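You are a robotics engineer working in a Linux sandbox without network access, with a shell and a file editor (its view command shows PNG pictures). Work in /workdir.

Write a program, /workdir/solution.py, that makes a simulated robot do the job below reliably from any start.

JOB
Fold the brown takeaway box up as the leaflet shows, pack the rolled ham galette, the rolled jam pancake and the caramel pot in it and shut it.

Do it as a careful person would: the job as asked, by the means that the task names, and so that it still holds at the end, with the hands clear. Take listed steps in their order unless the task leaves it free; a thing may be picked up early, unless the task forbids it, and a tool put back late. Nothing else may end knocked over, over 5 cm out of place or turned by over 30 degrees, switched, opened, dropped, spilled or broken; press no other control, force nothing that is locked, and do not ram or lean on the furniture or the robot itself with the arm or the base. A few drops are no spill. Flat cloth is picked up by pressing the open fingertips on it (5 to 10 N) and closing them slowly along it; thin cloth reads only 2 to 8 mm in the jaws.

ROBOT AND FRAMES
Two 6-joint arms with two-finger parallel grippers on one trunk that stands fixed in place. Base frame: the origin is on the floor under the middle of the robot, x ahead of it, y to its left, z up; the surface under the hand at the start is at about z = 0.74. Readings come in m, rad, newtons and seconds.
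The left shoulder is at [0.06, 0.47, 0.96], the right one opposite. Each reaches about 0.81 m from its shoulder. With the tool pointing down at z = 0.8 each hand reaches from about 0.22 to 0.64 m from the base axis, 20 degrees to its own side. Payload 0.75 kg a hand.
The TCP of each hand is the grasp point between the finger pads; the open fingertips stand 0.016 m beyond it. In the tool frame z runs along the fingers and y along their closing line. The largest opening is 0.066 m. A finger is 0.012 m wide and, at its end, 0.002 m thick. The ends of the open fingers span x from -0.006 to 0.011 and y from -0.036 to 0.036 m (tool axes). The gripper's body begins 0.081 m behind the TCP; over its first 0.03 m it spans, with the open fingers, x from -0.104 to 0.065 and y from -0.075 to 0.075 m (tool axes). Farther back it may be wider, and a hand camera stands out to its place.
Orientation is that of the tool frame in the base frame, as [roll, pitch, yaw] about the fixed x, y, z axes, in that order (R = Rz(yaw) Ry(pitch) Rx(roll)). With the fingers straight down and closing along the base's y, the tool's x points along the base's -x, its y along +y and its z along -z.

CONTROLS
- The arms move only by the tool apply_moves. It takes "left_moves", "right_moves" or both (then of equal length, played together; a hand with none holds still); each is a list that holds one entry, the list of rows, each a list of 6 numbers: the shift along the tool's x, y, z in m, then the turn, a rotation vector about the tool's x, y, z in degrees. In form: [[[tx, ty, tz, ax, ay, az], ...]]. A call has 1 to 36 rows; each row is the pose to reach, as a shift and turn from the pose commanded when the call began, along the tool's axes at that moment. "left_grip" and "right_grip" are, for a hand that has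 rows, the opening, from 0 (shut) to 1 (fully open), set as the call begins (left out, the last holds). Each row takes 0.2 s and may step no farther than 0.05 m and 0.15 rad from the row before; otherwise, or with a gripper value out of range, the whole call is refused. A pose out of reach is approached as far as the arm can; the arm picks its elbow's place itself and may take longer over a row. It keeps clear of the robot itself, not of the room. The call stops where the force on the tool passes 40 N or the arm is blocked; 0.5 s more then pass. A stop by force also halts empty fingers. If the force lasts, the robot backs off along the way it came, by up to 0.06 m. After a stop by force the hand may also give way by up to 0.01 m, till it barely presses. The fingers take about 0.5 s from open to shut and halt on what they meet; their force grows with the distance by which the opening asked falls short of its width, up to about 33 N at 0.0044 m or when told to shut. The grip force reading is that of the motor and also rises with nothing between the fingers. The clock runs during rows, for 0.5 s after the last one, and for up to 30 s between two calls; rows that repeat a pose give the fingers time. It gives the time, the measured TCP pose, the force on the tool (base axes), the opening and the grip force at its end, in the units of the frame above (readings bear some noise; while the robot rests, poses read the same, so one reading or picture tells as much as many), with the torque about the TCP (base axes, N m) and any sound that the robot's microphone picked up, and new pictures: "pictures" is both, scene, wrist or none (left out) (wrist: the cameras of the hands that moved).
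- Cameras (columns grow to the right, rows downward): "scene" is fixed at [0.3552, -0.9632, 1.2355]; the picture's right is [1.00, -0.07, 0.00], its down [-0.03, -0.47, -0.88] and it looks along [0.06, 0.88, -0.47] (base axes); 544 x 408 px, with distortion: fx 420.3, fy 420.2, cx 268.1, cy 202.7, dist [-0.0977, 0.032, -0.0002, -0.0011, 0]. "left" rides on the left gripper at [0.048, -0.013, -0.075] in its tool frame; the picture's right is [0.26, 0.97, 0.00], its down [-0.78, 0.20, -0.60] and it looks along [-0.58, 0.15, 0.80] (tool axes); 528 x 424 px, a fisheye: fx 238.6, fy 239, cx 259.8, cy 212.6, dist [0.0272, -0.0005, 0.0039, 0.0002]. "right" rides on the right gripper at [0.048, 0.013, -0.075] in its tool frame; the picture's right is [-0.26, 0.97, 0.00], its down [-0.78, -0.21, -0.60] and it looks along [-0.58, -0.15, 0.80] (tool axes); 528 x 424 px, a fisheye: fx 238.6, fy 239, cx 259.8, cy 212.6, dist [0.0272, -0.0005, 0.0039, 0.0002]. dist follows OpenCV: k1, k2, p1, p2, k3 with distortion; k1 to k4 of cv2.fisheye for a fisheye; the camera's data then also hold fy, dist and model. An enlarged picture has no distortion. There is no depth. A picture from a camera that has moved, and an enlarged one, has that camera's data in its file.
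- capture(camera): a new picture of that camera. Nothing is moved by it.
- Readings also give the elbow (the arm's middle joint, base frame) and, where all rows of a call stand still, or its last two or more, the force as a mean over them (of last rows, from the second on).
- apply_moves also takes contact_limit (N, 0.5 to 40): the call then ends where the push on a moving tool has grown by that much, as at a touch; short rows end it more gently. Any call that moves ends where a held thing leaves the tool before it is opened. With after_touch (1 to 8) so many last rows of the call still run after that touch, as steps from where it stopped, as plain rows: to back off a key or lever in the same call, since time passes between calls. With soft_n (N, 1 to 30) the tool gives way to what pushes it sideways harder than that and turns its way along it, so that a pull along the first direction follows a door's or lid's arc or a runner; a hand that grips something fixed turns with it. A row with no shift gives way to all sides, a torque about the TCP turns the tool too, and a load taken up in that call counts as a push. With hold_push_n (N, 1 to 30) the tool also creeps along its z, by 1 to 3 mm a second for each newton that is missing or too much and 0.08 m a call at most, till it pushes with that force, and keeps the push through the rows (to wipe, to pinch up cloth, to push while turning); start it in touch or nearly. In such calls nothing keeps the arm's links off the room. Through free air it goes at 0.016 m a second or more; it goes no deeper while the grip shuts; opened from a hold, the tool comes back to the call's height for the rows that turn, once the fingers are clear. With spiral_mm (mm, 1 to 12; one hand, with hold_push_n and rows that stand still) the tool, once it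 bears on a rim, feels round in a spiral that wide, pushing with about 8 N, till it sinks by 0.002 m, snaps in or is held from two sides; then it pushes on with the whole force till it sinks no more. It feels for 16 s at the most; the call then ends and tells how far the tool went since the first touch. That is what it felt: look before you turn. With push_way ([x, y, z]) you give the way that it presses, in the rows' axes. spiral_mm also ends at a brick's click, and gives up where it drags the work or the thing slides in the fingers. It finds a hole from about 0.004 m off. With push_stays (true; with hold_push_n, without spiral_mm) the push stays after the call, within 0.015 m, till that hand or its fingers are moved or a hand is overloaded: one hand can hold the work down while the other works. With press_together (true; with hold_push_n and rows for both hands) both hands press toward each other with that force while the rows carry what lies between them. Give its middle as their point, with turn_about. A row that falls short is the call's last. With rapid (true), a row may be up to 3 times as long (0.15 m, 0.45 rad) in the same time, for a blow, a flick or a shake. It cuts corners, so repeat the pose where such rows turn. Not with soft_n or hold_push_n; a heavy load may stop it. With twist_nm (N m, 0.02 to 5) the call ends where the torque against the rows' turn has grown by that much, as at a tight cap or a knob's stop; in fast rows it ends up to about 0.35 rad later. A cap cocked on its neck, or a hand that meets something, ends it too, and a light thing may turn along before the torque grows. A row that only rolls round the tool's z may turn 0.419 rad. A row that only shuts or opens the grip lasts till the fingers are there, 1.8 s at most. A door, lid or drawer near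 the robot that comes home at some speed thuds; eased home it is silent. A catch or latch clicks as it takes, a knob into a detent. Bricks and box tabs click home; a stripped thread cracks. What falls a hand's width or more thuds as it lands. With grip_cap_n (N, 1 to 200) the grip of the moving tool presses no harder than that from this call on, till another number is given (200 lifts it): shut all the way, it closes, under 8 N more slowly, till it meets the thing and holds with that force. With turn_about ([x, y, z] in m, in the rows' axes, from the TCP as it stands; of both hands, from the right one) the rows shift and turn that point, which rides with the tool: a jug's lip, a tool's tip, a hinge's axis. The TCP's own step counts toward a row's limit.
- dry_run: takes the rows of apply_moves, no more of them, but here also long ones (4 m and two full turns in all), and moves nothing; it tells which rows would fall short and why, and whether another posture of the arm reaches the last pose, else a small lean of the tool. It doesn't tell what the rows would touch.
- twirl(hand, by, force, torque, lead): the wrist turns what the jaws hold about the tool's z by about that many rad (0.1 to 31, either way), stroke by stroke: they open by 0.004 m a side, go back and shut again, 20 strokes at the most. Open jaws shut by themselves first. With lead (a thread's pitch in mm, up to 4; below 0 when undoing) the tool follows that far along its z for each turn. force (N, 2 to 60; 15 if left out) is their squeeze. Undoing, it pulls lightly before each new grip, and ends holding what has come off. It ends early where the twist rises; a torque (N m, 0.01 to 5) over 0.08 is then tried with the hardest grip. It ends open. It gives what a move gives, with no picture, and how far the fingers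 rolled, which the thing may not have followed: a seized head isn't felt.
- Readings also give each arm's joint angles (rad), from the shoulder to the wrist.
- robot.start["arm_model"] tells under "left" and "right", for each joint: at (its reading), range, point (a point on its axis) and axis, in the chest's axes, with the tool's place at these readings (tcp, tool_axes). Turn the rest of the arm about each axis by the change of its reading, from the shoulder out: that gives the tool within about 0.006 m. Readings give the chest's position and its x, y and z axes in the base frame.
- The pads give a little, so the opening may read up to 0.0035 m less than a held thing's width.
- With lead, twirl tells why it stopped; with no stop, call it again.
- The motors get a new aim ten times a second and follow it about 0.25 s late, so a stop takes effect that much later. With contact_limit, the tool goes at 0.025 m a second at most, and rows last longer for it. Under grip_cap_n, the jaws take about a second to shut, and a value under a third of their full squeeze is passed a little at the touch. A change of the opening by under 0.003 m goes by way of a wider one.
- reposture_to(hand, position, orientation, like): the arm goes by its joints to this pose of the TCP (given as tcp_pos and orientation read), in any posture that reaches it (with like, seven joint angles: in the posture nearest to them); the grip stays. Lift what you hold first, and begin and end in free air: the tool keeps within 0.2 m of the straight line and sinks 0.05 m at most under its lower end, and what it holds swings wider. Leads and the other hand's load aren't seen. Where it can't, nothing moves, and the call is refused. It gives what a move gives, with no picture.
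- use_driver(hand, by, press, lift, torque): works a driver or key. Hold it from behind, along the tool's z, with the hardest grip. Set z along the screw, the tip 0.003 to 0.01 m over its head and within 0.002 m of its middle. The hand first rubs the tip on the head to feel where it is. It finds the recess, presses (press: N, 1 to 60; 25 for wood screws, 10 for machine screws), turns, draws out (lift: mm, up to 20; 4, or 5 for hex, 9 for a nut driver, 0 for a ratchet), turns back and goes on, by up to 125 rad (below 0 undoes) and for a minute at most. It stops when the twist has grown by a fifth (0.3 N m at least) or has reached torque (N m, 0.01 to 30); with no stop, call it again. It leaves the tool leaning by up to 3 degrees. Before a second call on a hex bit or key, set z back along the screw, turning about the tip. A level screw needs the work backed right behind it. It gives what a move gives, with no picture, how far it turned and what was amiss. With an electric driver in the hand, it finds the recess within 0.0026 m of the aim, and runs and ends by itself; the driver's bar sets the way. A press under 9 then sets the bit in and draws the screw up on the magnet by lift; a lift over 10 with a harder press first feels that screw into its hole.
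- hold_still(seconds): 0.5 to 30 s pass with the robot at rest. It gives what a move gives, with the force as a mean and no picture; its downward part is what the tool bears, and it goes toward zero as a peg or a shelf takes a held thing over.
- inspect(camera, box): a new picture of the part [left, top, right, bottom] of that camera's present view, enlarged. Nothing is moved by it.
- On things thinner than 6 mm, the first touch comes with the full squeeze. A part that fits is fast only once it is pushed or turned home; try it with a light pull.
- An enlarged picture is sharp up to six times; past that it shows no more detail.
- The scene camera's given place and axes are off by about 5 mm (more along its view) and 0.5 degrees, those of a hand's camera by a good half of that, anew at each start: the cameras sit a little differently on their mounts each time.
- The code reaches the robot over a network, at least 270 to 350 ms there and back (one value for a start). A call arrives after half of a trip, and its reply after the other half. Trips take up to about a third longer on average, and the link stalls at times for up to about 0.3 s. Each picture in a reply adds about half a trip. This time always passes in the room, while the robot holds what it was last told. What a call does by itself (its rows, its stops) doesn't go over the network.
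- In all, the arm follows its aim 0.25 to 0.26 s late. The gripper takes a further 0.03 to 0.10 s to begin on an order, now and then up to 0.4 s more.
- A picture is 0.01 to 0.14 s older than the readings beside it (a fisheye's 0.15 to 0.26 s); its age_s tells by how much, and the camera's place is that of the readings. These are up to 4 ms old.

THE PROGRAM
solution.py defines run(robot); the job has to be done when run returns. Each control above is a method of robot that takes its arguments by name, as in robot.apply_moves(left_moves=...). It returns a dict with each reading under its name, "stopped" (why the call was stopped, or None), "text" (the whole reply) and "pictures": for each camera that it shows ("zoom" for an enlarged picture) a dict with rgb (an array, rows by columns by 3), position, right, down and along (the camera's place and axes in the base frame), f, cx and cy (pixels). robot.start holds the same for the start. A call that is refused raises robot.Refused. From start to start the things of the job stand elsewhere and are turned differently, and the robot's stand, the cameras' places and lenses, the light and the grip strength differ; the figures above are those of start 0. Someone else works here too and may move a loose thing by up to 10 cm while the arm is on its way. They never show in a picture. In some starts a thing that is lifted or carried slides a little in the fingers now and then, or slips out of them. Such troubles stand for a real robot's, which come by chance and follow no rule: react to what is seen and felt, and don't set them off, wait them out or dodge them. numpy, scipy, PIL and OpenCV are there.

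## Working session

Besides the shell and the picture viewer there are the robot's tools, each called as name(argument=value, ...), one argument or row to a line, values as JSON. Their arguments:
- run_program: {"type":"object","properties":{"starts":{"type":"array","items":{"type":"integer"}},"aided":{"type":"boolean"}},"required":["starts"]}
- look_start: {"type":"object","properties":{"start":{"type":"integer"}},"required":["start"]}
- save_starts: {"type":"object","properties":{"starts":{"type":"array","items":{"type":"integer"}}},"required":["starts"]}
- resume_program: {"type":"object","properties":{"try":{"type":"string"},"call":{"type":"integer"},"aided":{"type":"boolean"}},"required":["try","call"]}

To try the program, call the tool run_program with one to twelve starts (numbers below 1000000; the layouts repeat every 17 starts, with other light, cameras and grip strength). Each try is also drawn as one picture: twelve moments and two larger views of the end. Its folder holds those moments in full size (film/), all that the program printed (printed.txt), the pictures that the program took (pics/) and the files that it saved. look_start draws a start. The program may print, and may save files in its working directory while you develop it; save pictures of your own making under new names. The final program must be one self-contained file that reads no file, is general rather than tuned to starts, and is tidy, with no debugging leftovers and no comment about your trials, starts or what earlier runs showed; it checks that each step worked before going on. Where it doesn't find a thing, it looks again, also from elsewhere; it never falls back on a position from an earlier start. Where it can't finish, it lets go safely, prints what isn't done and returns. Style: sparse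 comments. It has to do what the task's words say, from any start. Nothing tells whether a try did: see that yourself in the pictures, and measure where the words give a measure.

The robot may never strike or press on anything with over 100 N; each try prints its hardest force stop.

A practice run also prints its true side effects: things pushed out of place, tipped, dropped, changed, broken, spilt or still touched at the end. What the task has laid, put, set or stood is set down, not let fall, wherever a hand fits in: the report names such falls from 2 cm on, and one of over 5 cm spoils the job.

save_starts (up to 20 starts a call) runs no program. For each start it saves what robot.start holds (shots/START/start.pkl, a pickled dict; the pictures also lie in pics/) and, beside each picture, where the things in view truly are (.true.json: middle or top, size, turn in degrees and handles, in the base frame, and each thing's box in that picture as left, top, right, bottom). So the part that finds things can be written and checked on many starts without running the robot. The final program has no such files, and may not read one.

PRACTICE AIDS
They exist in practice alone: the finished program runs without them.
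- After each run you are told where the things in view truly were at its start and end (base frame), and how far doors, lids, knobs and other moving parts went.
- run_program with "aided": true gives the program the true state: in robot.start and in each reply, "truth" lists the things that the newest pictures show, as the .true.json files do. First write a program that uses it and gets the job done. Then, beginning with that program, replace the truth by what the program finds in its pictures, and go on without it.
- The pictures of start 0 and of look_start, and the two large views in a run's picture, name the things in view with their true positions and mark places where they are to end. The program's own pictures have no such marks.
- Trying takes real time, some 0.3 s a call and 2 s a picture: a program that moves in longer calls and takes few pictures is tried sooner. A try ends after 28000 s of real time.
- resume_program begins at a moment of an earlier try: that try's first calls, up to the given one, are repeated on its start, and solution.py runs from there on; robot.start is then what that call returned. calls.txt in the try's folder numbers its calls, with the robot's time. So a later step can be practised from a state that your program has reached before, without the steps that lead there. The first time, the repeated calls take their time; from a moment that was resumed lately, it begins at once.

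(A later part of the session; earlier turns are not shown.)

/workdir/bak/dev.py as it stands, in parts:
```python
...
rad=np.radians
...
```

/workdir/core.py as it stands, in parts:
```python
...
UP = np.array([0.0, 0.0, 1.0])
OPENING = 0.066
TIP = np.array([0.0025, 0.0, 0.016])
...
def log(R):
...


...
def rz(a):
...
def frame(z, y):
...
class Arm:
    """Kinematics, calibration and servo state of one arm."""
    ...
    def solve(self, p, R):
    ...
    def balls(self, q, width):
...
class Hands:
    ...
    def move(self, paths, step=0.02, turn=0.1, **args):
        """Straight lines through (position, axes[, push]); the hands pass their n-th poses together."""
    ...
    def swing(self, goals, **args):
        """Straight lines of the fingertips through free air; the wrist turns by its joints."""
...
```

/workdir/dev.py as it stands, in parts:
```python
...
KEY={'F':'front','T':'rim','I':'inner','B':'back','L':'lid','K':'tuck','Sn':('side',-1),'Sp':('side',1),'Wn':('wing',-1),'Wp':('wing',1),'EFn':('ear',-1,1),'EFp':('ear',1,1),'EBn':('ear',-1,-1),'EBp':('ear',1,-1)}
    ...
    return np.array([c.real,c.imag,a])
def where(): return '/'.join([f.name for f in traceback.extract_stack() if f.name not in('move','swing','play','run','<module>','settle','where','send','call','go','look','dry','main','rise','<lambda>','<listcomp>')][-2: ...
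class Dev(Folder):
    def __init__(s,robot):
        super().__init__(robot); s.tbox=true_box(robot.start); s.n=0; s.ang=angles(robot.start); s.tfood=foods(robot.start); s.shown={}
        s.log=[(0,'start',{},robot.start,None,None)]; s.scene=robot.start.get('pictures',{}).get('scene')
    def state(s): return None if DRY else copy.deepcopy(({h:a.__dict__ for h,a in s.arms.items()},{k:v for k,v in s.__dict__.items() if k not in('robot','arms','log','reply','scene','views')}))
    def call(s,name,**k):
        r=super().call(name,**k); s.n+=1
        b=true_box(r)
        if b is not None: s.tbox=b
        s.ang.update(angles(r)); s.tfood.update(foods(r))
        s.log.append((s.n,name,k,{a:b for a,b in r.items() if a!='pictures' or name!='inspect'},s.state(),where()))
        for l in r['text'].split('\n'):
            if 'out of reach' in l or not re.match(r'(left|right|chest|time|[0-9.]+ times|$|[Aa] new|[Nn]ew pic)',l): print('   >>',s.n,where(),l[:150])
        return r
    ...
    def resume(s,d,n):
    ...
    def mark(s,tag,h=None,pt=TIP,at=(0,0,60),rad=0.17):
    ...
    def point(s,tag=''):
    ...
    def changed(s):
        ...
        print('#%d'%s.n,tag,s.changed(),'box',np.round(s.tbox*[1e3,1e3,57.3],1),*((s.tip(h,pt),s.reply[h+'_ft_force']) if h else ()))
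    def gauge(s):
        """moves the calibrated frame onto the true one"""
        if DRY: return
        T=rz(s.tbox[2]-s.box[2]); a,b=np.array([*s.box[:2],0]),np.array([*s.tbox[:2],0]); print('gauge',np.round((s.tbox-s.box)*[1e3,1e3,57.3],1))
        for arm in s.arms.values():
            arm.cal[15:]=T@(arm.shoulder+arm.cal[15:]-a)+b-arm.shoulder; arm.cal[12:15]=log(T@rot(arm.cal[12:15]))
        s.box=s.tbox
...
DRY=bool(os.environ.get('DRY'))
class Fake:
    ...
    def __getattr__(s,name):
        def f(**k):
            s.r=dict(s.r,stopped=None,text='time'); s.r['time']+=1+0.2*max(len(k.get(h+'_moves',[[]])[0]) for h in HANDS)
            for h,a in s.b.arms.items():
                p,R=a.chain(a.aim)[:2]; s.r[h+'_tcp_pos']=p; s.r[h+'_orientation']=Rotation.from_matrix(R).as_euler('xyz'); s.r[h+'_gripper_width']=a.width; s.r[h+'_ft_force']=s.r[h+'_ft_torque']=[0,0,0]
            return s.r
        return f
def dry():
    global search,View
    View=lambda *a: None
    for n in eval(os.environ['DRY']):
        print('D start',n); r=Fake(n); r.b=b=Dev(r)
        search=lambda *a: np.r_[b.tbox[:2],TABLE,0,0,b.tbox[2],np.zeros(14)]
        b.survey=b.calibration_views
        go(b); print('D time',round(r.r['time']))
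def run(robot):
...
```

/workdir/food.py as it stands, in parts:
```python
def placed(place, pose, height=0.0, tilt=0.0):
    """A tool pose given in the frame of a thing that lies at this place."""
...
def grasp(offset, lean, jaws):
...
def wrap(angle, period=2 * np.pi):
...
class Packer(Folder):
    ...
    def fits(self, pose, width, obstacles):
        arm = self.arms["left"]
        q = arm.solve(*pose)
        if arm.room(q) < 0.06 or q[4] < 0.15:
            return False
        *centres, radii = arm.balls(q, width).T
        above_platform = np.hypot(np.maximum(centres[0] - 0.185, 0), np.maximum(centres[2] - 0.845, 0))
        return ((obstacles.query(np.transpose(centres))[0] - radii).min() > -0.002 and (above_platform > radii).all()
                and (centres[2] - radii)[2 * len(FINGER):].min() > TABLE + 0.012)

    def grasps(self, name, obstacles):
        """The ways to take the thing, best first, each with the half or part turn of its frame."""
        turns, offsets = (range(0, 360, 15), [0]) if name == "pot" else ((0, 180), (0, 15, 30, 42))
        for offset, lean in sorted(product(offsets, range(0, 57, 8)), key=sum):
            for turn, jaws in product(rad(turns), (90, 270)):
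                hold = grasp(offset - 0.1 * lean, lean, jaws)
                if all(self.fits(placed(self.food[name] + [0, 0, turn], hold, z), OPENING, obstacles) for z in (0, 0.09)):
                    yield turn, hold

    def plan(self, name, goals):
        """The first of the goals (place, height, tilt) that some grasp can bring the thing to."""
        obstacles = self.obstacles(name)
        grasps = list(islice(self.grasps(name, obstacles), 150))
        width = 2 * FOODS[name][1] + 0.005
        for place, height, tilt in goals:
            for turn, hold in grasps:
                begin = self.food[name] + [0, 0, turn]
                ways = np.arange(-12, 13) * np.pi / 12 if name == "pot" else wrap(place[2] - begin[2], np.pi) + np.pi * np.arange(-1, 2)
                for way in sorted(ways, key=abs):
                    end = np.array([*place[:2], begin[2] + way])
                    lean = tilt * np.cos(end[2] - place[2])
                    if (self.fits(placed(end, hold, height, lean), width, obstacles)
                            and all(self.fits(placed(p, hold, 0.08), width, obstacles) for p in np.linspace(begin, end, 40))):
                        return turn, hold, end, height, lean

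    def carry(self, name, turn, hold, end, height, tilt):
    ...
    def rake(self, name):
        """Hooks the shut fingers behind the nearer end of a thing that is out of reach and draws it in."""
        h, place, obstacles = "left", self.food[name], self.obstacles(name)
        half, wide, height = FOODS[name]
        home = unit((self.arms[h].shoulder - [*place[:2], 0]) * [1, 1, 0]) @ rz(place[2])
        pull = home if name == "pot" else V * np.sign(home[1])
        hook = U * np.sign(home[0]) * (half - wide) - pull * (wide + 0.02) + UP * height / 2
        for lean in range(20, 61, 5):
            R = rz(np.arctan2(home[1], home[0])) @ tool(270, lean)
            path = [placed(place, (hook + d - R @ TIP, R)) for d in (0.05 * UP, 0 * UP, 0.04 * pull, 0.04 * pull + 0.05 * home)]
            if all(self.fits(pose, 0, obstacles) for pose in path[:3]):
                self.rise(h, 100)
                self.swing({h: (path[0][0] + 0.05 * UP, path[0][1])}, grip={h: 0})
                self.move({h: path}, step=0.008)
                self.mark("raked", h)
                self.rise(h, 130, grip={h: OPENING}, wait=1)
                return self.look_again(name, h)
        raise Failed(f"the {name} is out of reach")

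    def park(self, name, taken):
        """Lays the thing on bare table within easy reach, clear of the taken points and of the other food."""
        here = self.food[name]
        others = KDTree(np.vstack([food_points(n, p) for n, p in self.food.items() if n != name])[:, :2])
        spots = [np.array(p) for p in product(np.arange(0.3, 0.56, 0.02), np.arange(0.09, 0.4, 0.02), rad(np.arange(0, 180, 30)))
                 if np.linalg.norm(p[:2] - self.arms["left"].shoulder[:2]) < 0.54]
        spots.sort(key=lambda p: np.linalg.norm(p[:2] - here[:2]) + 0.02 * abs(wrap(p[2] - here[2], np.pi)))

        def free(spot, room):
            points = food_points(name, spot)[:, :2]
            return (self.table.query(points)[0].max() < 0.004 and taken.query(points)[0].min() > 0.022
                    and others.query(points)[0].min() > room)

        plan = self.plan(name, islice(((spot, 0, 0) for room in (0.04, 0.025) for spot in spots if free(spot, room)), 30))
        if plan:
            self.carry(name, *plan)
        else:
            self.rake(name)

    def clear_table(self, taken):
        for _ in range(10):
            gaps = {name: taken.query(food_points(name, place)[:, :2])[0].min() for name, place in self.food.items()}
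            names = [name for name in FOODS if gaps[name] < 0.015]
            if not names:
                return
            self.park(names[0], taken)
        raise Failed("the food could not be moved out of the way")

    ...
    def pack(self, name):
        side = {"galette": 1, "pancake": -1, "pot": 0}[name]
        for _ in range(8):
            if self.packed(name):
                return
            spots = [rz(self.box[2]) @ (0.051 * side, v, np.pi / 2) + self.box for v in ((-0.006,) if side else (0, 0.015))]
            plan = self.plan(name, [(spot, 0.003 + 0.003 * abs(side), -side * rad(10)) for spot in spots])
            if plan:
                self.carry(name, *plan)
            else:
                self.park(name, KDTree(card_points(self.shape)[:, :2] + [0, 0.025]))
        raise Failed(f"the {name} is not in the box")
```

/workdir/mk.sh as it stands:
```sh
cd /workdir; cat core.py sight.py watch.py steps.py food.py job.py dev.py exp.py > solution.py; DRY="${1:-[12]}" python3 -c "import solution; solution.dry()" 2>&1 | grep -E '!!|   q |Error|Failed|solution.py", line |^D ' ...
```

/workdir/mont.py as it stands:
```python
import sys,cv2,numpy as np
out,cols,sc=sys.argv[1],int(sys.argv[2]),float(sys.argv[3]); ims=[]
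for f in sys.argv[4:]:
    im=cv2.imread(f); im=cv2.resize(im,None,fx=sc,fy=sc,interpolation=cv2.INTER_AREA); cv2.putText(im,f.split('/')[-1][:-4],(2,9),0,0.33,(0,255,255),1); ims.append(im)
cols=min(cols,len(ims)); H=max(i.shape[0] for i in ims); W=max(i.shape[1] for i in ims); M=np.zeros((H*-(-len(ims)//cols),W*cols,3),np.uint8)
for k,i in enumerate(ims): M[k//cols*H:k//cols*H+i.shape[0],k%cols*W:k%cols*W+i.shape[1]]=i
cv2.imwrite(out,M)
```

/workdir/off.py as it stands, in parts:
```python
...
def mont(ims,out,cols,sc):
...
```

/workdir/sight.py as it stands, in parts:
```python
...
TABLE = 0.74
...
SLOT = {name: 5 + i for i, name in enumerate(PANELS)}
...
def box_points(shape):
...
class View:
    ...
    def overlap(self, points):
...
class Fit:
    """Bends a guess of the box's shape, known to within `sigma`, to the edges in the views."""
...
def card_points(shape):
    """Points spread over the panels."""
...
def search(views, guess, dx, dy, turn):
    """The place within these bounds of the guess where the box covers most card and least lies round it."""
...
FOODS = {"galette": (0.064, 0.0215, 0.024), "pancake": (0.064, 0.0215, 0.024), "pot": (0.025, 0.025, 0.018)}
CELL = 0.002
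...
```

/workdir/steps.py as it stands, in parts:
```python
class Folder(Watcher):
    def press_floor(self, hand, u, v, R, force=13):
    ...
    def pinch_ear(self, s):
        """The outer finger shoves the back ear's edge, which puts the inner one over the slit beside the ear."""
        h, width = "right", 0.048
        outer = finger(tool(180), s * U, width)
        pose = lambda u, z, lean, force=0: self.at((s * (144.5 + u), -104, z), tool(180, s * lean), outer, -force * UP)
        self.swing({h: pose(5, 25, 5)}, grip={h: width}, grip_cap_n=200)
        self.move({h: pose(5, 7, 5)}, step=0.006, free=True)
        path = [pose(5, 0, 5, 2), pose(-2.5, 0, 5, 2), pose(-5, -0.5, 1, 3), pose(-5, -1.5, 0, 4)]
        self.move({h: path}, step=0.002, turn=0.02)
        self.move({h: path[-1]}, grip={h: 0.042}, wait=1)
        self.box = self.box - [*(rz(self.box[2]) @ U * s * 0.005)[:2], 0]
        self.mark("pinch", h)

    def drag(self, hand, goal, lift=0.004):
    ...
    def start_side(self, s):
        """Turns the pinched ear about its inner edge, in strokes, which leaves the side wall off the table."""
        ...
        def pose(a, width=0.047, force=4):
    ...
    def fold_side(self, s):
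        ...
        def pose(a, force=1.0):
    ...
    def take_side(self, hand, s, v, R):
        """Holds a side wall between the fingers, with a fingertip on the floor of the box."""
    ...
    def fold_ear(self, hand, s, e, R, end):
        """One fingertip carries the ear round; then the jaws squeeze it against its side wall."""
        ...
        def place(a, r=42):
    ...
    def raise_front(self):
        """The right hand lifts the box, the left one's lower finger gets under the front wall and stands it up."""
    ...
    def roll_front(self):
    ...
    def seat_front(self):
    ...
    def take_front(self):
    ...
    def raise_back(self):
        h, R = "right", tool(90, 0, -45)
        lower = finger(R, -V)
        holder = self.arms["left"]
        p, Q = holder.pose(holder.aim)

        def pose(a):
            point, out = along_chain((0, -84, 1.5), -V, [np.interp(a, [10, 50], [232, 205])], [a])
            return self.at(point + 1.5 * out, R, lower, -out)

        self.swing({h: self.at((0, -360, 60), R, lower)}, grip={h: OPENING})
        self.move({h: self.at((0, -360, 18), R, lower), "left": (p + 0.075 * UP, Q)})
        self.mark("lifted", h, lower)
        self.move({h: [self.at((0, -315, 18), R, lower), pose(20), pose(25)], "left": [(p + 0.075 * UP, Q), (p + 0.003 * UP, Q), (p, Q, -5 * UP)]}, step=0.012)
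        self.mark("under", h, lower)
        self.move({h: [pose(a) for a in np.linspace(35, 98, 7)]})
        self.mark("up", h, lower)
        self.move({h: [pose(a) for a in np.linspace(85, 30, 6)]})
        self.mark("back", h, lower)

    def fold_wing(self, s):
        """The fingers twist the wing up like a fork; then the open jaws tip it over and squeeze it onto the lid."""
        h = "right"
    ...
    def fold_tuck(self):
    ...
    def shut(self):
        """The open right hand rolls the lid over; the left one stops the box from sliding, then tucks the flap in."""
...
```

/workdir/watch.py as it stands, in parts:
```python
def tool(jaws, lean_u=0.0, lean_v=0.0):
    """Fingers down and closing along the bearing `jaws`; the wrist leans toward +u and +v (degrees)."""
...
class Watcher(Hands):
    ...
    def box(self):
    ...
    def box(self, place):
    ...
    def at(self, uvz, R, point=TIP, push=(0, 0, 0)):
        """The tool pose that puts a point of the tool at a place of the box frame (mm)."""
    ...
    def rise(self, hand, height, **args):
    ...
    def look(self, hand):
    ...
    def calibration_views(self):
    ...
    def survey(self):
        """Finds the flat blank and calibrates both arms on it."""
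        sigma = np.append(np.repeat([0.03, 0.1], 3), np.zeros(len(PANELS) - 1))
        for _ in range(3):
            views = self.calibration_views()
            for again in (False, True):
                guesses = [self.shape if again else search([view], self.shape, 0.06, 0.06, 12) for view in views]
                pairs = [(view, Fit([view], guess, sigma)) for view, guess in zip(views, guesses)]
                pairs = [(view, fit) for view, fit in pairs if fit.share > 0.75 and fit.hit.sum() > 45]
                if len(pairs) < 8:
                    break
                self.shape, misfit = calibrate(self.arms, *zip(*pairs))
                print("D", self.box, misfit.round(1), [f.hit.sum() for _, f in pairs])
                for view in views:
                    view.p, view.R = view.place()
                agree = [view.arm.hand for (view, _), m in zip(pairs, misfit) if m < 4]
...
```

View /tmp/m.png

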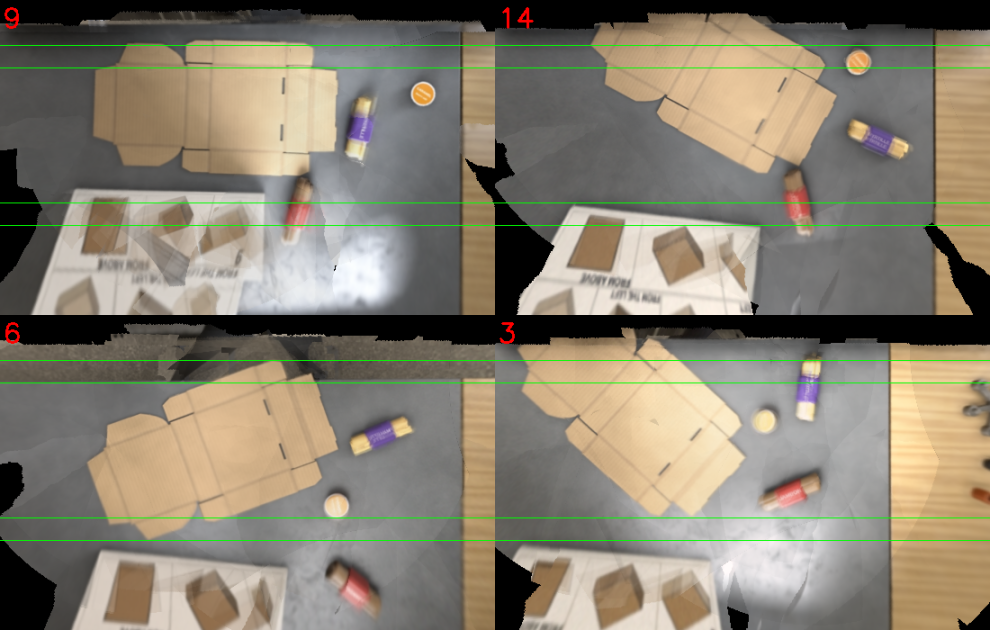

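```bash
cd /workdir; cp steps.py bak/steps_052.py; cat >> watch.py <<'E'

    def rough_fit(self, views, shape, unsure):
        """Slides and bends the shape, one number at a time, to where it covers most card."""
        def score(s):
            points = box_points(s)
            return sum(view.overlap(points) for view in views) - 3 * np.abs(s - self.shape)[6:].sum()

        unit_step = np.eye(len(shape))
        bends = [(SLOT[name], np.arange(0, 121, 8) - shape[SLOT[name]]) for name in unsure]
        slides = [(0, np.arange(-3, 4) * 0.005), (1, np.arange(-3, 4) * 0.005), (5, np.arange(-3, 4) * 0.035)]
        sways = [(i, np.arange(-3, 4) * 4) for i in range(6, len(shape)) if shape[i] > 10]
        for i, steps in bends + slides + sways + slides:
            shape = max((shape + step * unit_step[i] for step in steps), key=score)
        return shape

    def locate(self, *hands, bent=None):
        """Measures the box anew; `bent` gives the expected angles of the panels that were just worked on."""
        bent = bent or {}
        for name, angle in bent.items():
            self.shape[SLOT[name]] = angle
        views = [self.look(h) for h in hands]
        sigma = np.append([0.01, 0.01, 0.0007, 0.003, 0.003, 0.05], np.where(self.shape[6:] > 5, 8, 0.7))
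        fit = Fit(views, self.rough_fit(views, self.shape, bent), sigma)
        if fit.share < 0.7:
            fit = Fit(views, self.rough_fit(views, search(views, self.shape, 0.12, 0.12, 30), bent), sigma)
        self.shape = fit.shape
        self.shape[2:5] = TABLE, 0, 0
        return fit

    def angle(self, name):
        return self.shape[SLOT[name]]

    def stand_by(self, *hands):
        """Takes the hands up and back to where their cameras overlook the box."""
        high = self.angle("back") + self.angle("lid") > 10
        goals = {"left": self.at((0, 170, 130), tool(0, 0, 12)),
                 "right": self.at((0, -200, 230) if high else (0, -170, 130), tool(180, 0, -10))}
        for h in hands:
            self.rise(h, 75)
        self.swing({h: goals[h] for h in hands}, grip=dict.fromkeys(hands, OPENING), grip_cap_n=200, wait=1)

    def let_go(self, hand, width):
        self.move({hand: self.arms[hand].pose(self.arms[hand].aim)}, grip={hand: width}, wait=1)
        self.rise(hand, 75)
E
cat > job.py <<'E'


class Job(Packer):
    def set_up(self):
        mosaic = self.find_food(self.survey())
        self.table = KDTree(mosaic.xy[mosaic.bare()])
        room = box_points(self.shape)[..., 0].max()
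        self.stations = {1: (0.355, -0.125, 0), -1: (np.clip(room - 0.112, 0.403, 0.43), -0.125, rad(-7))}

    def make_room(self):
        self.swing({"right": (np.array([0.33, -0.33, TABLE + 0.17]), tool(180, 0, -10))})
        stops = [self.box, self.stations[1], (0.4, -0.125, 0), self.box, self.stations[1], self.stations[-1]]
        card = card_points(0 * self.shape)
        swept = [card @ rz(p[2]).T + p for a, b in zip(stops, stops[1:]) for p in np.linspace(a, b, 8)]
        lane = np.mgrid[0.268:0.32:0.01, 0:0.21:0.01, 0:1].reshape(3, -1).T
        self.clear_table(KDTree(np.vstack([*swept, lane])[:, :2]))
        self.rise("left", 130)
        self.swing({"left": (np.array([0.36, 0.07, TABLE + 0.16]), tool(0, 0, 12))})

    def sides(self):
        arm = self.arms["right"]
        if arm.room(arm.solve(*self.at((126, -104, 0), tool(180, 5))[:2])) < 0.1:
            self.pinch_ear(-1)
            self.drag("right", (0.4, -0.125, 0))
            self.let_go("right", 0.052)
        self.pinch_ear(1)
        self.drag("right", self.stations[1])
        self.locate("left", "right")
        for s in (1, -1):
            if s < 0:
                self.pinch_ear(s)
            self.start_side(s)
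            self.stand_by("left", "right")
            self.locate("left", "right", bent={("side", s): 25})
            self.press_floor("left", 0, 40, tool(20, -15, 40))
            self.fold_side(s)
            self.stand_by("left", "right")
            self.locate("left", "right", bent={("side", s): 70})
            self.take_side("right", s, 0, tool(180, 0, -28))
            self.drag("right", self.stations[-1] if s > 0 else (0.365, -0.125, 0))
            if s > 0:
                self.let_go("right", 0.04)

    def front_ears(self):
        self.locate("left")
        for s, end in ((1, 140), (-1, 152)):
            self.fold_ear("left", s, 1, tool(0, 0, 38), end)
        self.stand_by("left")
        self.locate("left", bent={("ear", 1, 1): 75, ("ear", -1, 1): 80})

    def front_wall(self):
        self.raise_front()
        self.drag("right", (0.365, -0.07, 0))
        self.move({"right": self.at((-94, 0, 4), tool(180, 4, -28), push=-10 * UP)})
        self.stand_by("left")
        self.locate("left", bent={"front": 41})

    def inner_wall(self):
        self.roll_front()
        self.stand_by("left")
        self.let_go("right", 0.03)
        self.stand_by("right")
        self.shape[[SLOT[n] for n in ("front", "rim", "inner", ("side", 1), ("side", -1), ("ear", 1, 1), ("ear", -1, 1))]] = 90
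        self.locate("left", "right")
        self.seat_front()
        self.stand_by("right")
        self.locate("left", "right")

    def hold_at(self, place):
        self.drag("left", place)
        self.move({"left": (*self.arms["left"].pose(self.arms["left"].aim), -13 * UP)})
        self.locate("left", "right")

    def back_ears(self):
        self.take_front()
        self.hold_at((0.365, -0.03, 0))
        for s in (1, -1):
            self.fold_ear("right", s, -1, tool(180, 0, -25), 160)
        self.stand_by("right")
        self.locate("left", "right", bent={("ear", 1, -1): 85, ("ear", -1, -1): 85})

    def back_wall(self):
        self.raise_back()
        self.shape[SLOT["back"]] = 35
        self.stand_by("right")
        self.locate("left", "right", bent={"back": 35})

    def wing(self, s):
        self.hold_at((0.365, -0.03, 0) if s > 0 else (0.385, -0.03, 0.1))
        self.fold_wing(s)
        self.rise("right", 200)
        self.stand_by("right")
        self.locate("left", "right", bent={"back": 25, ("wing", s): 94})

    def tuck(self):
        self.hold_at((0.365, -0.03, 0))
        self.fold_tuck()
        self.stand_by("right")
        self.let_go("left", 0.03)
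        self.stand_by("left")
        self.locate("left", "right", bent={"back": 15, "lid": 15, "tuck": 53})

    def close(self):
        self.stand_by("left")
        self.locate("left", "right")
        self.take_front()
        self.hold_at((0.365, -0.03, 0))
        self.shut()
        self.shape[[SLOT[n] for n in ("back", "lid", "tuck", ("wing", 1), ("wing", -1))]] = 90
        self.stand_by("left", "right")
        self.locate("left", "right")

    def stages(self):
        return [("room", self.make_room), ("sides", self.sides), ("front ears", self.front_ears), ("front wall", self.front_wall),
                ("inner wall", self.inner_wall), ("back ears", self.back_ears), ("back wall", self.back_wall),
                ("far wing", lambda: self.wing(1)), ("near wing", lambda: self.wing(-1)), ("tuck", self.tuck),
                *[(name, lambda name=name: self.pack(name)) for name in FOODS], ("close", self.close)]
E
python3 - <<'E'
s=open('steps.py').read()
s=s.replace('''        self.swing({h: pose(5, 25, 5)}, grip={h: width}, grip_cap_n=200)
        self.move({h: pose(5, 7, 5)}, step=0.006, free=True)
''','''        for _ in range(3):
            before = self.box
            self.swing({h: pose(0, 70, 2)}, grip={h: width}, grip_cap_n=200, wait=1)
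            self.locate(h)
            if np.linalg.norm((self.box - before) * [1, 1, 0.15]) < 0.02:
                break
        self.move({h: [pose(5, z, 5) for z in (25, 15, 10, 7)]}, free=True)
''')
s=s.replace('''        self.mark("back", h, lower)
''','''        self.mark("back", h, lower)
        self.move({h: (pose(30)[0] - 0.07 * pose(30)[1][:, 2], pose(30)[1])})
        self.rise(h, 200)
''')
open('steps.py','w').write(s)
s=open('dev.py').read()
s=s.replace("class Dev(Folder)","class Dev(Job)")
s=s.replace("    def gauge(s):",'''    def survey(s):
        v=s.calibration_views() if DRY else super().survey()
        s.gauge()
        for x in v if not DRY else (): x.p,x.R=x.place()
        return v
    def locate(s,*hands,bent=None):
        if DRY:
            for k,a in (bent or {}).items(): s.shape[SLOT[k]]=a
            return
        before=s.shape.copy(); f=super().locate(*hands,bent=bent)
        s.log.append((s.n,'locate',dict(hands=hands,bent=bent,before=before,tbox=s.tbox,ang=dict(s.ang)),{k:v for k,v in s.reply.items() if k!='pictures'},s.state(),where()))
        e=rz(-s.tbox[2])@(s.box-s.tbox)*[1e3,1e3,57.3]; off={k:round(s.shape[SLOT[KEY[k]]]) for k,a in s.ang.items() if abs(s.shape[SLOT[KEY[k]]]-a)>8}
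        print('L%d'%s.n,where().split('/')[0],s.changed(),'box %d %d %.1f'%tuple(s.tbox*[1e3,1e3,57.3]),'err %.1f %.1f %.1f'%tuple(e),'%d %.2f'%(f.hit.sum(),f.share),off or '')
        if HELP:
            if np.abs(e*[1,1,2]).max()>2: s.box=s.tbox
            for k in off: s.shape[SLOT[KEY[k]]]=s.ang[k]
        return f
    def find_food(s,views=()):
        if not DRY: return super().find_food(views)
        s.food={k:np.array([f[0],f[1],rad(f[3])]) for k,f in s.tfood.items()}
        class M:
            xy=np.moveaxis(np.mgrid[0.25:0.8:CELL,-0.3:0.56:CELL],0,-1)
            def bare(): return M.xy[...,1]<s.tbox[1]+0.46
        return M
    def look_again(s,name,*hands):
        if DRY: return True
        r=super().look_again(name,*hands); t=s.tfood[name]; e=s.food[name]-[t[0],t[1],rad(t[3])]
        print('F%d'%s.n,name,'true',np.round(np.array(t)*[1e3,1e3,1e3,1,1]).astype(int),'uv',np.round(rz(-s.tbox[2])[:2,:2]@(t[:2]-s.tbox[:2])*1e3),'err %d %d %d'%(e[0]*1e3,e[1]*1e3,np.degrees(wrap(e[2],np.pi))*(name!='pot')),r); return r
    def carry(s,name,turn,hold,end,height,tilt):
        print('D carry',name,np.round(s.food[name]*[1e3,1e3,57.3]),'->',np.round(end*[1e3,1e3,57.3]),'lean %d off %d'%(np.degrees(np.arccos(-hold[1][2,2])),(hold[0]+hold[1]@TIP)[0]*1e3),'cpu %d'%time.process_time())
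        super().carry(name,turn,hold,end,height,tilt)
    def rake(s,name):
        print('D rake',name); super().rake(name)
        if DRY:
            p=s.food[name]; home=(s.arms['left'].shoulder-[*p[:2],0])@rz(p[2]); s.food[name]=p+rz(p[2])@V*np.sign(home[1])*0.012+UP*0.5*np.sign(home[0]*home[1])
    def gauge(s):''')
s=s.replace("        b.survey=b.calibration_views\n","").replace("MARK=()\n","MARK=();HELP=True\n").replace("'rise','<lambda>'","'rise','locate','mark','<lambda>'")
s=s.replace("def dry():","""def seq(b,first='',last=''):
    if not first: b.set_up(); b.point('set up')
    on=not first
    for name,f in b.stages():
        on|=name==first
        if on: f(); b.point(name)
        if name==last: break
def dry():""")
open('dev.py','w').write(s)
E
cat > exp.py <<'E'
def go(b): seq(b)
E
time sh mk.sh "[12]"
```

```text
  File "/workdir/solution.py", line 1476, in dry
  File "/workdir/solution.py", line 1484, in go
  File "/workdir/solution.py", line 1468, in seq
  File "/workdir/solution.py", line 1233, in make_room
  File "/workdir/solution.py", line 1200, in clear_table
    raise Failed("the food could not be moved out of the way")
solution.Failed: the food could not be moved out of the way
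D start 12
D carry galette [539. 119.  26.] -> [520. 190. 270.] lean 7 off 0 cpu 0
D carry galette [540. 119.  26.] -> [520. 190. 270.] lean 7 off 0 cpu 1
D carry galette [540. 120.  26.] -> [520. 190. 270.] lean 7 off 0 cpu 1
D carry galette [541. 120.  26.] -> [520. 190. 270.] lean 7 off 0 cpu 1
D carry galette [542. 120.  26.] -> [520. 190. 270.] lean 7 off 0 cpu 1
D carry galette [543. 121.  26.] -> [520. 190. 270.] lean 7 off 0 cpu 1
D carry galette [543. 121.  26.] -> [520. 190. 270.] lean 7 off 0 cpu 1
D carry galette [544. 121.  26.] -> [520. 190. 270.] lean 7 off 0 cpu 1
D carry pot [336. 225. 149.] -> [340. 250. 164.] lean 0 off 0 cpu 1
D carry pot [336. 225. 149.] -> [340. 250. 164.] lean 0 off 0 cpu 1
real	0m1.808s
user	0m1.918s
sys	0m0.042s
```

```bash
cd /workdir; python3 - <<'E'
s=open('dev.py').read()
s=s.replace("s.r[h+'_gripper_width']=a.width;","s.r[h+'_gripper_width']=0.045 if k.get('grip_cap_n')==12 else a.width;")
open('dev.py','w').write(s)
s=open('food.py').read()
old=s[s.index("    def grasps("):s.index("    def carry(")]
s=s.replace(old,'''    def grasps(self, name, obstacles):
        """The ways to take the thing, best first: cost, turn of the thing's frame, and the tool's pose in that frame."""
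        turns, offsets = (range(0, 360, 15), [0]) if name == "pot" else ((0, 180), (0, 15, 30, 42))
        for offset, lean in sorted(product(offsets, range(0, 57, 8)), key=sum):
            for turn, jaws in product(rad(turns), (90, 270)):
                hold = grasp(offset - 0.1 * lean, lean, jaws)
                if all(self.fits(placed(self.food[name] + [0, 0, turn], hold, z), OPENING, obstacles) for z in (0, 0.09)):
                    yield offset + lean, turn, hold

    def plan(self, name, goals):
        """How to bring the thing to the first of the goals (place, height, tilt) that the arm can serve."""
        obstacles = self.obstacles(name)
        grasps = list(islice(self.grasps(name, obstacles), 200))
        width = 2 * FOODS[name][1] + 0.005
        for place, height, tilt in goals:
            ways = rad(range(-180, 180, 15)) if name == "pot" else wrap(place[2] - self.food[name][2] + rad([0, 180]))
            for (_, turn, hold), way in sorted(product(grasps, ways), key=lambda c: c[0][0] + 5 * abs(c[1])):
                begin = self.food[name] + [0, 0, turn]
                end = np.array([*place[:2], begin[2] + way])
                lean = tilt * np.cos(end[2] - place[2])
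                if (self.fits(placed(end, hold, height, lean), width, obstacles)
                        and all(self.fits(placed(p, hold, 0.08), width, obstacles) for p in np.linspace(begin, end, 40))):
                    return turn, hold, end, height, lean

''')
open('food.py','w').write(s)
E
time sh mk.sh "[12]"
```

```text
D start 12
D carry galette [539. 119.  26.] -> [520. 190. 270.] lean 7 off 0 cpu 0
D carry pot [336. 225. 149.] -> [340. 250. 149.] lean 0 off 0 cpu 1
  !! 106 front_wall/raise_front {'ltable': 11}
  !! 119 inner_wall/roll_front {'rplat': 11}
  !! 130 inner_wall/let_go {'rplat': 11}
  !! 134 inner_wall/seat_front {'arms': 1}
  !! 135 inner_wall/seat_front {'arms': 4}
  !! 136 inner_wall/seat_front {'arms': 1}
  !! 137 inner_wall/seat_front {'arms': 4}
  !! 138 inner_wall/seat_front {'arms': 1}
  !! 139 inner_wall/stand_by {'arms': 1}
  !! 140 inner_wall/stand_by {'arms': 2}
D carry galette [520. 190. 270.] -> [416. -36. 450.] lean 7 off 0 cpu 2
D carry pancake [425. 163. -98.] -> [314. -36. -90.] lean 0 off 0 cpu 2
D carry pot [340. 250. 149.] -> [365. -30. 149.] lean 0 off 0 cpu 2
D time 765
real	0m2.852s
user	0m2.995s
sys	0m0.033s
```

```bash
cd /workdir; python3 - <<'E'
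s=open('food.py').read()
old=s[s.index("            for (_, turn, hold), way in sorted("):s.index("                lean = tilt *")]
s=s.replace(old,'''            options = []
            for (cost, turn, hold), way in product(grasps, ways):
                begin = self.food[name] + [0, 0, turn]
                end = np.array([*place[:2], begin[2] + way])
                options.append((cost + 5 * abs(way) + self.stretch(placed(end, hold)), turn, hold, begin, end))
            for _, turn, hold, begin, end in sorted(options, key=lambda option: option[0]):
''')
s=s.replace("yield offset + lean, turn, hold","yield offset + lean + self.stretch(placed(self.food[name] + [0, 0, turn], hold)), turn, hold")
s=s.replace('''    def grasps(''','''    def stretch(self, pose):
        arm = self.arms["left"]
        return 1000 * max(np.linalg.norm(pose[0] - arm.tool * pose[1][:, 2] - arm.shoulder) - 0.55, 0)

    def grasps(''')
open('food.py','w').write(s)
s=open('job.py').read()
s=s.replace('''        self.seat_front()
        self.stand_by("right")
''','''        self.swing({"left": self.at((0, 260, 130), tool(0, 0, 20))})
        self.seat_front()
        self.stand_by("left", "right")
''')
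open('job.py','w').write(s)
E
time sh mk.sh "range(17)" | grep -v "ltable': 11\|rplat': 11\|D time" | sed 's/^D //; s/  */ /g; s/\. / /g; s/carry //'
```

```text
 File "/workdir/solution.py", line 1483, in dry
 File "/workdir/solution.py", line 1491, in go
 File "/workdir/solution.py", line 1475, in seq
 File "/workdir/solution.py", line 1239, in make_room
 File "/workdir/solution.py", line 1206, in clear_table
 raise Failed("the food could not be moved out of the way")
solution.Failed: the food could not be moved out of the way
start 0
galette [456 86 -9.] -> [460 150 60.] lean 0 off 0 cpu 0
pot [271 222 -9.] -> [300 250 -9.] lean 0 off 0 cpu 1
 !! 69 sides/pinch_ear {'rplat': 6}
galette [460 150 60.] -> [416 -36 90.] lean 24 off -2 cpu 2
pancake [381 211 70.] -> [314 -36 90.] lean 7 off 0 cpu 2
pot [300 250 -9.] -> [365 -30 111.] lean 7 off 0 cpu 2
start 1
pot [ 342 217 -123.] -> [ 380 210 -123.] lean 0 off 0 cpu 3
galette [552 289 124.] -> [416 -36 90.] lean 24 off -2 cpu 4
pancake [321 334 142.] -> [314 -36 90.] lean 7 off 0 cpu 5
pot [ 380 210 -123.] -> [365 -30 102.] lean 7 off 0 cpu 5
start 2
pot [311 138 36.] -> [360 230 36.] lean 0 off 0 cpu 6
galette [627 96 -46.] -> [416 -36 90.] lean 40 off -4 cpu 7
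pancake [460 162 18.] -> [314 -36 90.] lean 7 off 0 cpu 7
pot [360 230 36.] -> [365 -30 111.] lean 7 off 0 cpu 7
start 3
galette [489 60 113.] -> [460 110 180.] lean 15 off -1 cpu 8
pancake [266 92 -5.] -> [420 190 -0.] lean 0 off 0 cpu 8
rake pot
rake pot
rake pot
rake pot
rake pot
rake pot
rake pot
rake pot
real	0m11.299s
user	0m11.411s
sys	0m0.041s
```

```bash
cd /workdir; python3 - <<'E'
s=open('food.py').read()
old=s[s.index("        spots = [np.array(p) for p"):s.index("        def free(spot")]
s=s.replace(old,'''        far = lambda spot: np.linalg.norm(spot[:2] - self.arms["left"].shoulder[:2])
        yaws = [0] if name == "pot" else rad(range(0, 180, 30))
        spots = [np.array(p) for p in product(np.arange(0.22, 0.62, 0.015), np.arange(0.09, 0.4, 0.015), yaws) if far(p) < limit]
        spots.sort(key=lambda p: np.linalg.norm(p[:2] - here[:2]) + 0.02 * abs(wrap(p[2] - here[2], np.pi)) + 2 * max(far(p), 0.52))

''').replace("def park(self, name, taken):","def park(self, name, taken, limit):").replace("self.park(names[0], taken)","self.park(names[0], taken, 0.6)").replace("+ [0, 0.025]))","+ [0, 0.025]), 0.53)")
open('food.py','w').write(s)
E
sed -i 's/s.tbox\[1\]+0.46/s.tbox[1]+0.49/' dev.py
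time sh mk.sh "range(3,17)" | grep -v "ltable': 11\|rplat': 11\|D time\|-3[06]\. " | sed 's/^D //; s/  */ /g; s/\. / /g; s/carry //'
```

```text
 File "/workdir/solution.py", line 1484, in dry
 File "/workdir/solution.py", line 1492, in go
 File "/workdir/solution.py", line 1476, in seq
 File "/workdir/solution.py", line 1342, in <lambda>
 File "/workdir/solution.py", line 1223, in pack
 File "/workdir/solution.py", line 1198, in park
 File "/workdir/solution.py", line 1447, in rake
 File "/workdir/solution.py", line 1178, in rake
 raise Failed(f"the {name} is out of reach")
solution.Failed: the galette is out of reach
start 3
galette [489 60 113.] -> [460 135 150.] lean 15 off -1 cpu 0
pancake [266 92 -5.] -> [550 180 150.] lean 7 off 0 cpu 1
 !! 28 carry/{'lplat': 7}
 !! 29 carry/{'lplat': 7}
pot [ 335 2 -179.] -> [ 370 210 -179.] lean 0 off 0 cpu 1
start 4
pot [321 147 75.] -> [370 120 75.] lean 0 off 0 cpu 4
start 5
start 6
rake galette
real	0m9.909s
user	0m10.003s
sys	0m0.064s
```

```bash
cd /workdir; cat > t2.py <<'E'
exec(open('off.py').read())
a=Arm(pickle.load(open('shots/6/start.pkl','rb')),'left'); print(a.upper,a.fore,a.tool,a.bend,a.limits.T)
for lean in range(0,91,10):
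    R=tool(270,-lean)
    o=[]
    for m in(0.06,0.02,0):
        d=max(d for d in np.arange(0.3,0.85,0.002) if a.room(a.solve(np.array([0.06+d,0.47,0.752])-R@TIP,R))>m); o.append(round(d,3))
    q=a.solve(np.array([0.06+d,0.47,0.752])-R@TIP,R)
    print(lean,o,q,[round(((B:=a.balls(a.solve(np.array([0.06+d,0.47,0.752])-R@TIP,R),0))[42:,2]-B[42:,3]).min()-TABLE,3) for R in(tool(270,-lean),tool(90,-lean))])
E
python3 t2.py
```

```text
0.3058245738981745 0.30001336636890025 0.19972208190382953 0.19593249118633457 [[-3.054 -1.815  0.035 -3.054 -1.833 -3.054]
 [ 3.054  1.222  3.107  3.054  2.199  3.054]]Traceback (most recent call last):
  File "/workdir/t2.py", line 7, in <module>
    d=max(d for d in np.arange(0.3,0.85,0.002) if a.room(a.solve(np.array([0.06+d,0.47,0.752])-R@TIP,R))>m); o.append(round(d,3))
ValueError: max() iterable argument is empty
```

```bash
cd /workdir; sed -i 's/    R=tool(270,-lean)/    R=tool(90,-lean)/' t2.py; python3 t2.py | tail -10
```

```text
0.3058245738981745 0.30001336636890025 0.19972208190382953 0.19593249118633457 [[-3.054 -1.815  0.035 -3.054 -1.833 -3.054]
 [ 3.054  1.222  3.107  3.054  2.199  3.054]]
0 [0.59, 0.594, 0.596] [0.    1.208 0.506 0.    1.427 0.   ] [0.092, 0.092]
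10 [0.626, 0.632, 0.634] [0.    1.218 0.496 0.    1.253 0.   ] [0.099, 0.082]
20 [0.662, 0.666, 0.668] [0.    1.209 0.546 0.    1.038 0.   ] [0.081, 0.07]
30 [0.692, 0.698, 0.7] [0.    1.218 0.581 0.    0.819 0.   ] [0.057, 0.055]
40 [0.716, 0.722, 0.724] [0.    1.209 0.673 0.    0.562 0.   ] [0.031, 0.039]
50 [0.73, 0.738, 0.742] [0.    1.214 0.756 0.    0.299 0.   ] [0.003, 0.021]Traceback (most recent call last):
  File "/workdir/t2.py", line 7, in <module>
    d=max(d for d in np.arange(0.3,0.85,0.002) if a.room(a.solve(np.array([0.06+d,0.47,0.752])-R@TIP,R))>m); o.append(round(d,3))
ValueError: max() iterable argument is empty
```

```bash
cd /workdir; python3 - <<'E'
s=open('food.py').read()
s=s.replace("if arm.room(q) < 0.06 or q[4] < 0.15:","if arm.room(q) < 0.04 or q[4] < 0.12:")
s=s.replace("pull * (wide + 0.02) + UP * height / 2","pull * (wide + 0.016) + UP * height / 2")
s=s.replace("for d in (0.05 * UP, 0 * UP,","for d in (0.03 * UP, 0 * UP,").replace("range(20, 61, 5)","range(28, 57, 4)")
s=s.replace("(path[0][0] + 0.05 * UP, path[0][1])}, grip={h: 0})","(path[0][0] - 0.08 * path[0][1][:, 2], path[0][1])}, grip={h: 0})")
open('food.py','w').write(s)
E
time sh mk.sh "range(6,17)" | grep -v "ltable': 11\|rplat': 11\|D time\|-3[06]\. " | sed 's/^D //; s/  */ /g; s/\. / /g; s/carry //'
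```

```text
start 6
rake galette
 !! 205 rake/rake {'lroom': 10}
galette [ 688 187 -159.] -> [ 535 255 -150.] lean 40 off 38 cpu 2
start 7
pancake [369 114 86.] -> [415 165 60.] lean 0 off 0 cpu 3
pot [341 234 78.] -> [340 240 78.] lean 0 off 0 cpu 3
start 8
pancake [381 94 74.] -> [415 135 150.] lean 0 off 0 cpu 5
pot [289 93 -62.] -> [295 255 -62.] lean 0 off 0 cpu 6
start 9
galette [557 62 164.] -> [520 210 120.] lean 32 off -3 cpu 8
pancake [380 192 -14.] -> [370 225 -30.] lean 0 off 0 cpu 8
 !! 69 sides/pinch_ear {'rplat': 6}
start 10
pancake [383 99 67.] -> [385 165 90.] lean 0 off 0 cpu 11
pot [ 288 238 -166.] -> [ 295 255 -166.] lean 0 off 0 cpu 11
start 11
galette [552 102 109.] -> [490 180 120.] lean 24 off -2 cpu 13
pancake [366 132 -30.] -> [370 165 -90.] lean 0 off 0 cpu 14
pot [419 31 -15.] -> [565 225 90.] lean 7 off 0 cpu 14
start 12
galette [539 119 26.] -> [520 210 270.] lean 7 off 0 cpu 16
pot [336 225 149.] -> [340 240 149.] lean 0 off 0 cpu 17
start 13
pancake [410 116 101.] -> [400 165 90.] lean 0 off 0 cpu 19
pot [257 77 108.] -> [280 255 123.] lean 0 off 0 cpu 19
start 14
galette [538 74 13.] -> [475 165 240.] lean 40 off -4 cpu 22
pot [242 202 41.] -> [280 255 146.] lean 0 off 0 cpu 22
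 !! 27 carry/{'lplat': 11}
 !! 28 carry/{'lplat': 9}
 !! 29 carry/{'lplat': 9}
 !! 69 sides/pinch_ear {'rplat': 6}
start 15
galette [511 106 90.] -> [475 150 90.] lean 15 off -1 cpu 24
pancake [283 174 41.] -> [370 180 90.] lean 0 off 0 cpu 25
start 16
galette [562 45 -20.] -> [505 195 120.] lean 32 off -3 cpu 27
pancake [371 192 151.] -> [370 195 90.] lean 0 off 0 cpu 27
pot [316 42 12.] -> [580 240 117.] lean 7 off 0 cpu 28
real	0m30.196s
user	0m30.266s
sys	0m0.076s
```

run_program(
  starts=[12],
  aided=true,
)

```text
start 12: the program ran to its end; ended at 425 s after 169 calls; force stops 1, the hardest at 47 N; side effects: crepe box inner is still touched; picture: runs/054_start12/film.png
truly, at the start (base frame, m): brown takeaway box middle [0.4, -0.122, 0.741], turned 179.0 degrees; rolled ham galette middle [0.539, 0.119, 0.752], turned 26.0 degrees; brown takeaway box inside top [0.4, -0.124, 0.743], turned 179.0 degrees; rolled jam pancake middle [0.425, 0.163, 0.752], turned -98.0 degrees; caramel pot middle [0.336, 0.225, 0.749], turned 149.0 degrees; brown takeaway box inner wall middle [0.402, 0.048, 0.741], turned to -0.0 degrees (shut 90.0, open 0.0); brown takeaway box wall top middle [0.402, 0.019, 0.741], turned to -0.0 degrees (shut 90.0, open 0.0); brown takeaway box front wall middle [0.401, -0.011, 0.741], turned to -0.0 degrees (shut 90.0, open 0.0); brown takeaway box right front ear middle [0.281, -0.01, 0.741], turned to -0.0 degrees (shut 90.0, open 0.0); brown takeaway box right side middle [0.279, -0.12, 0.741], turned to 0.0 degrees (shut 90.0, open 0.0); brown takeaway box left front ear middle [0.522, -0.014, 0.741], turned to -0.0 degrees (shut 90.0, open 0.0); brown takeaway box right back ear middle [0.278, -0.23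, 0.741], turned to 0.0 degrees (shut 90.0, open 0.0); brown takeaway box back wall middle [0.398, -0.233, 0.741], turned to -0.0 degrees (shut 90.0, open 0.0); brown takeaway box right lid wing middle [0.287, -0.34, 0.741], turned to 0.0 degrees (shut 90.0, open 0.0); brown takeaway box left side middle [0.52, -0.124, 0.741], turned to 0.0 degrees (shut 90.0, open 0.0); brown takeaway box lid middle [0.397, -0.338, 0.741], turned to 0.0 degrees (shut 90.0, open 0.0)
truly, at the end (base frame, m): brown takeaway box middle [0.37, -0.071, 0.742], turned 178.0 degrees; rolled ham galette middle [0.519, 0.213, 0.752], turned 89.0 degrees; brown takeaway box inside top [0.37, -0.073, 0.743], turned 178.0 degrees; rolled jam pancake middle [0.425, 0.163, 0.752], turned -98.0 degrees; caramel pot middle [0.311, 0.271, 0.749], turned 149.0 degrees; brown takeaway box inner wall middle [0.373, 0.019, 0.799], turned to 35.7 degrees (shut 90.0, open 0.0); brown takeaway box wall top middle [0.374, 0.045, 0.786], turned to 68.8 degrees (shut 90.0, open 0.0); brown takeaway box front wall middle [0.374, 0.03, 0.762], turned to 50.9 degrees (shut 90.0, open 0.0); brown takeaway box left front ear middle [0.447, 0.006, 0.775], turned to 90.9 degrees (shut 90.0, open 0.0); brown takeaway box right front ear middle [0.297, 0.009, 0.777], turned to 96.1 degrees (shut 90.0, open 0.0); brown takeaway box left side middle [0.472, -0.075, 0.767], turned to 73.4 degrees (shut 90.0, open 0.0); brown takeaway box right side middle [0.267, -0.068, 0.766], turned to 68.8 degrees (shut 90.0, open 0.0); brown takeaway box lid middle [0.363, -0.287, 0.741], turned to 0.0 degrees (shut 90.0, open 0.0); brown takeaway box back wall middle [0.366, -0.182, 0.742], turned to -0.0 degrees (shut 90.0,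 open 0.0); brown takeaway box right back ear middle [0.263, -0.178, 0.766], turned to 0.4 degrees (shut 90.0, open 0.0); brown takeaway box left back ear middle [0.468, -0.185, 0.767], turned to -0.5 degrees (shut 90.0, open 0.0)
truly, parts that move: brown takeaway box inner wall turns from 90 (shut) to 0 (open) degrees: -0 at the start, -0 to 69.4 on the way, 35.7 at the end; brown takeaway box wall top turns from 90 (shut) to 0 (open) degrees: -0 at the start, -0 to 96.3 on the way, 68.8 at the end; brown takeaway box front wall turns from 90 (shut) to 0 (open) degrees: -0 at the start, -0 to 90.5 on the way, 50.9 at the end; brown takeaway box right front ear turns from 90 (shut) to 0 (open) degrees: -0 at the start, -0 to 145 on the way, 96.1 at the end; brown takeaway box right side turns from 90 (shut) to 0 (open) degrees: 0 at the start, 0 to 129.2 on the way, 68.8 at the end; brown takeaway box left front ear turns from 90 (shut) to 0 (open) degrees: -0 at the start, -4.5 to 128.9 on the way, 90.9 at the end; brown takeaway box right back ear turns from 90 (shut) to 0 (open) degrees: 0 at the start, -1.5 to 1.2 on the way, 0.4 at the end; brown takeaway box back wall turns from 90 (shut) to 0 (open) degrees: -0 at the start, -0.5 to 0.5 on the way, -0 at the end
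```

```bash
cd /workdir; cat > o.sh <<'E'
for d in /workdir/runs/$1*; do echo $d; grep -v '!!\|^D \[' $d/out.txt | sed "s/'//g; s/  */ /g; s/\. / /g" | cut -c1-200 | tail -${2:-500}; done
E
sh o.sh 054
```

```text
/workdir/runs/054_start12
gauge [-1.5 -0.9 0.6]
@12 t69 set up
D carry galette [541 121 27.] -> [520 210 270.] lean 7 off 0 cpu 10
 >> 17 look_again/look_again taken
F17 galette true [539 119 752 26 0] uv [136 243.] err -2 -1 1 True
 >> 26 look_again/look_again taken
F26 galette true [519 213 752 89 0] uv [115 336.] err -1 -1 0 True
D carry pot [336 224 0.] -> [310 270 0.] lean 0 off 0 cpu 11
 >> 29 look_again/look_again taken
F29 pot true [336 225 749 149 0] uv [-68 346.] err 0 0 0 True
 >> 38 look_again/look_again taken
F38 pot true [311 271 749 149 0] uv [-93 392.] err -1 0 0 True
@40 t141 room
 >> 42 sides/pinch_ear taken
L42 sides box 400 -121 -0.7 err 1.0 1.7 -0.3 85 0.94 
 >> 47 seq/sides taken
 >> 48 seq/sides taken
L48 seq box 356 -125 -1.1 err 1.2 -0.1 0.4 196 0.95 
 >> 58 seq/sides taken
 >> 59 seq/sides taken
L59 seq Sp23 box 356 -126 -0.3 err 0.1 -0.4 0.1 307 0.99 
 >> 69 seq/sides taken
 >> 70 seq/sides taken
L70 seq Sp70 box 354 -124 -0.3 err 0.3 -0.5 0.1 321 1.00 
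 >> 79 sides/pinch_ear taken
L79 sides box 427 -121 -7.9 err -0.6 -0.3 0.7 103 0.94 
 >> 92 seq/sides taken
 >> 93 seq/sides taken
L93 seq Sn24 box 430 -122 -7.9 err -0.1 -0.0 0.0 309 0.99 
 >> 103 seq/sides taken
 >> 104 seq/sides taken
L104 seq Sn66 box 428 -118 -7.5 err -0.4 -0.1 0.2 309 0.99 
@109 t282 sides
 >> 110 seq/front_ears taken
L110 seq Sn88 box 370 -120 0.0 err 0.8 -0.2 0.2 163 1.00 
 >> 121 seq/front_ears taken
L121 seq EFn74 EFp66 Sp65 box 369 -121 0.0 err 0.7 -0.0 0.2 136 1.00 {EFp: 76}
@121 t314 front ears
 >> 133 seq/front_wall taken
L133 seq F38 EFn88 Sn92 Sp62 box 367 -69 -0.5 err 0.7 0.0 0.1 113 1.00 
@133 t342 front wall
 >> 140 inner_wall/roll_front stopped in row 2 (left hand): the held thing left the tool; the commanded pose is now the measured one
 >> 142 inner_wall/roll_front stopped in row 2 (left hand): the held thing left the tool; the commanded pose is now the measured one
 >> 155 seq/inner_wall taken
 >> 156 seq/inner_wall taken
L156 seq I36 T55 F51 EFn75 Sn68 EFp73 Sp71 box 371 -71 -2.0 err -1.1 -0.8 0.3 207 0.73 {I: 91, T: 103, F: 76, EFn: 90, EFp: 89}
 >> 166 seq/inner_wall taken
 >> 167 seq/inner_wall taken
L167 seq F42 EFp69 box 369 -71 -2.0 err -0.5 0.2 0.4 274 0.97 
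@167 t416 inner wall
 >> 169 back_ears/take_front stops so far: 1, the hardest at 47 N
 >> 169 back_ears/take_front stopped in row 6 (left hand): the force on the tool passed its limit at 47 N (the readings are from after the stop); the commanded pose is now the mea
EXC 169 Stopped(stopped in row 6 (left hand): the force on the tool passed its limit at 47 N (the readings are from after the stop); the commanded pose is now the measured one) [seq:if on: f(); b.poin
```

```bash
cd /workdir; sed -i "s/|\[Aa\] new/|taken|[Aa] new/; s/'rise','locate','mark',/'rise','locate','mark','seq',/" dev.py; sed -i "s/where().split('\/')\[0\]/where().split('\/')[-1]/" dev.py; cat > exp.py <<'E'
MARK=True
def go(b):
    b.resume('054_start12',133); b.roll_front()
E
sh mk.sh; cat > z.sh <<'E'
cd /workdir/runs/$1*; python3 /workdir/mont.py /tmp/m.png ${3:-4} ${4:-0.6} $(ls z*.png | tail -${2:-12})
E
```

```text
D start 12
D time 376
```

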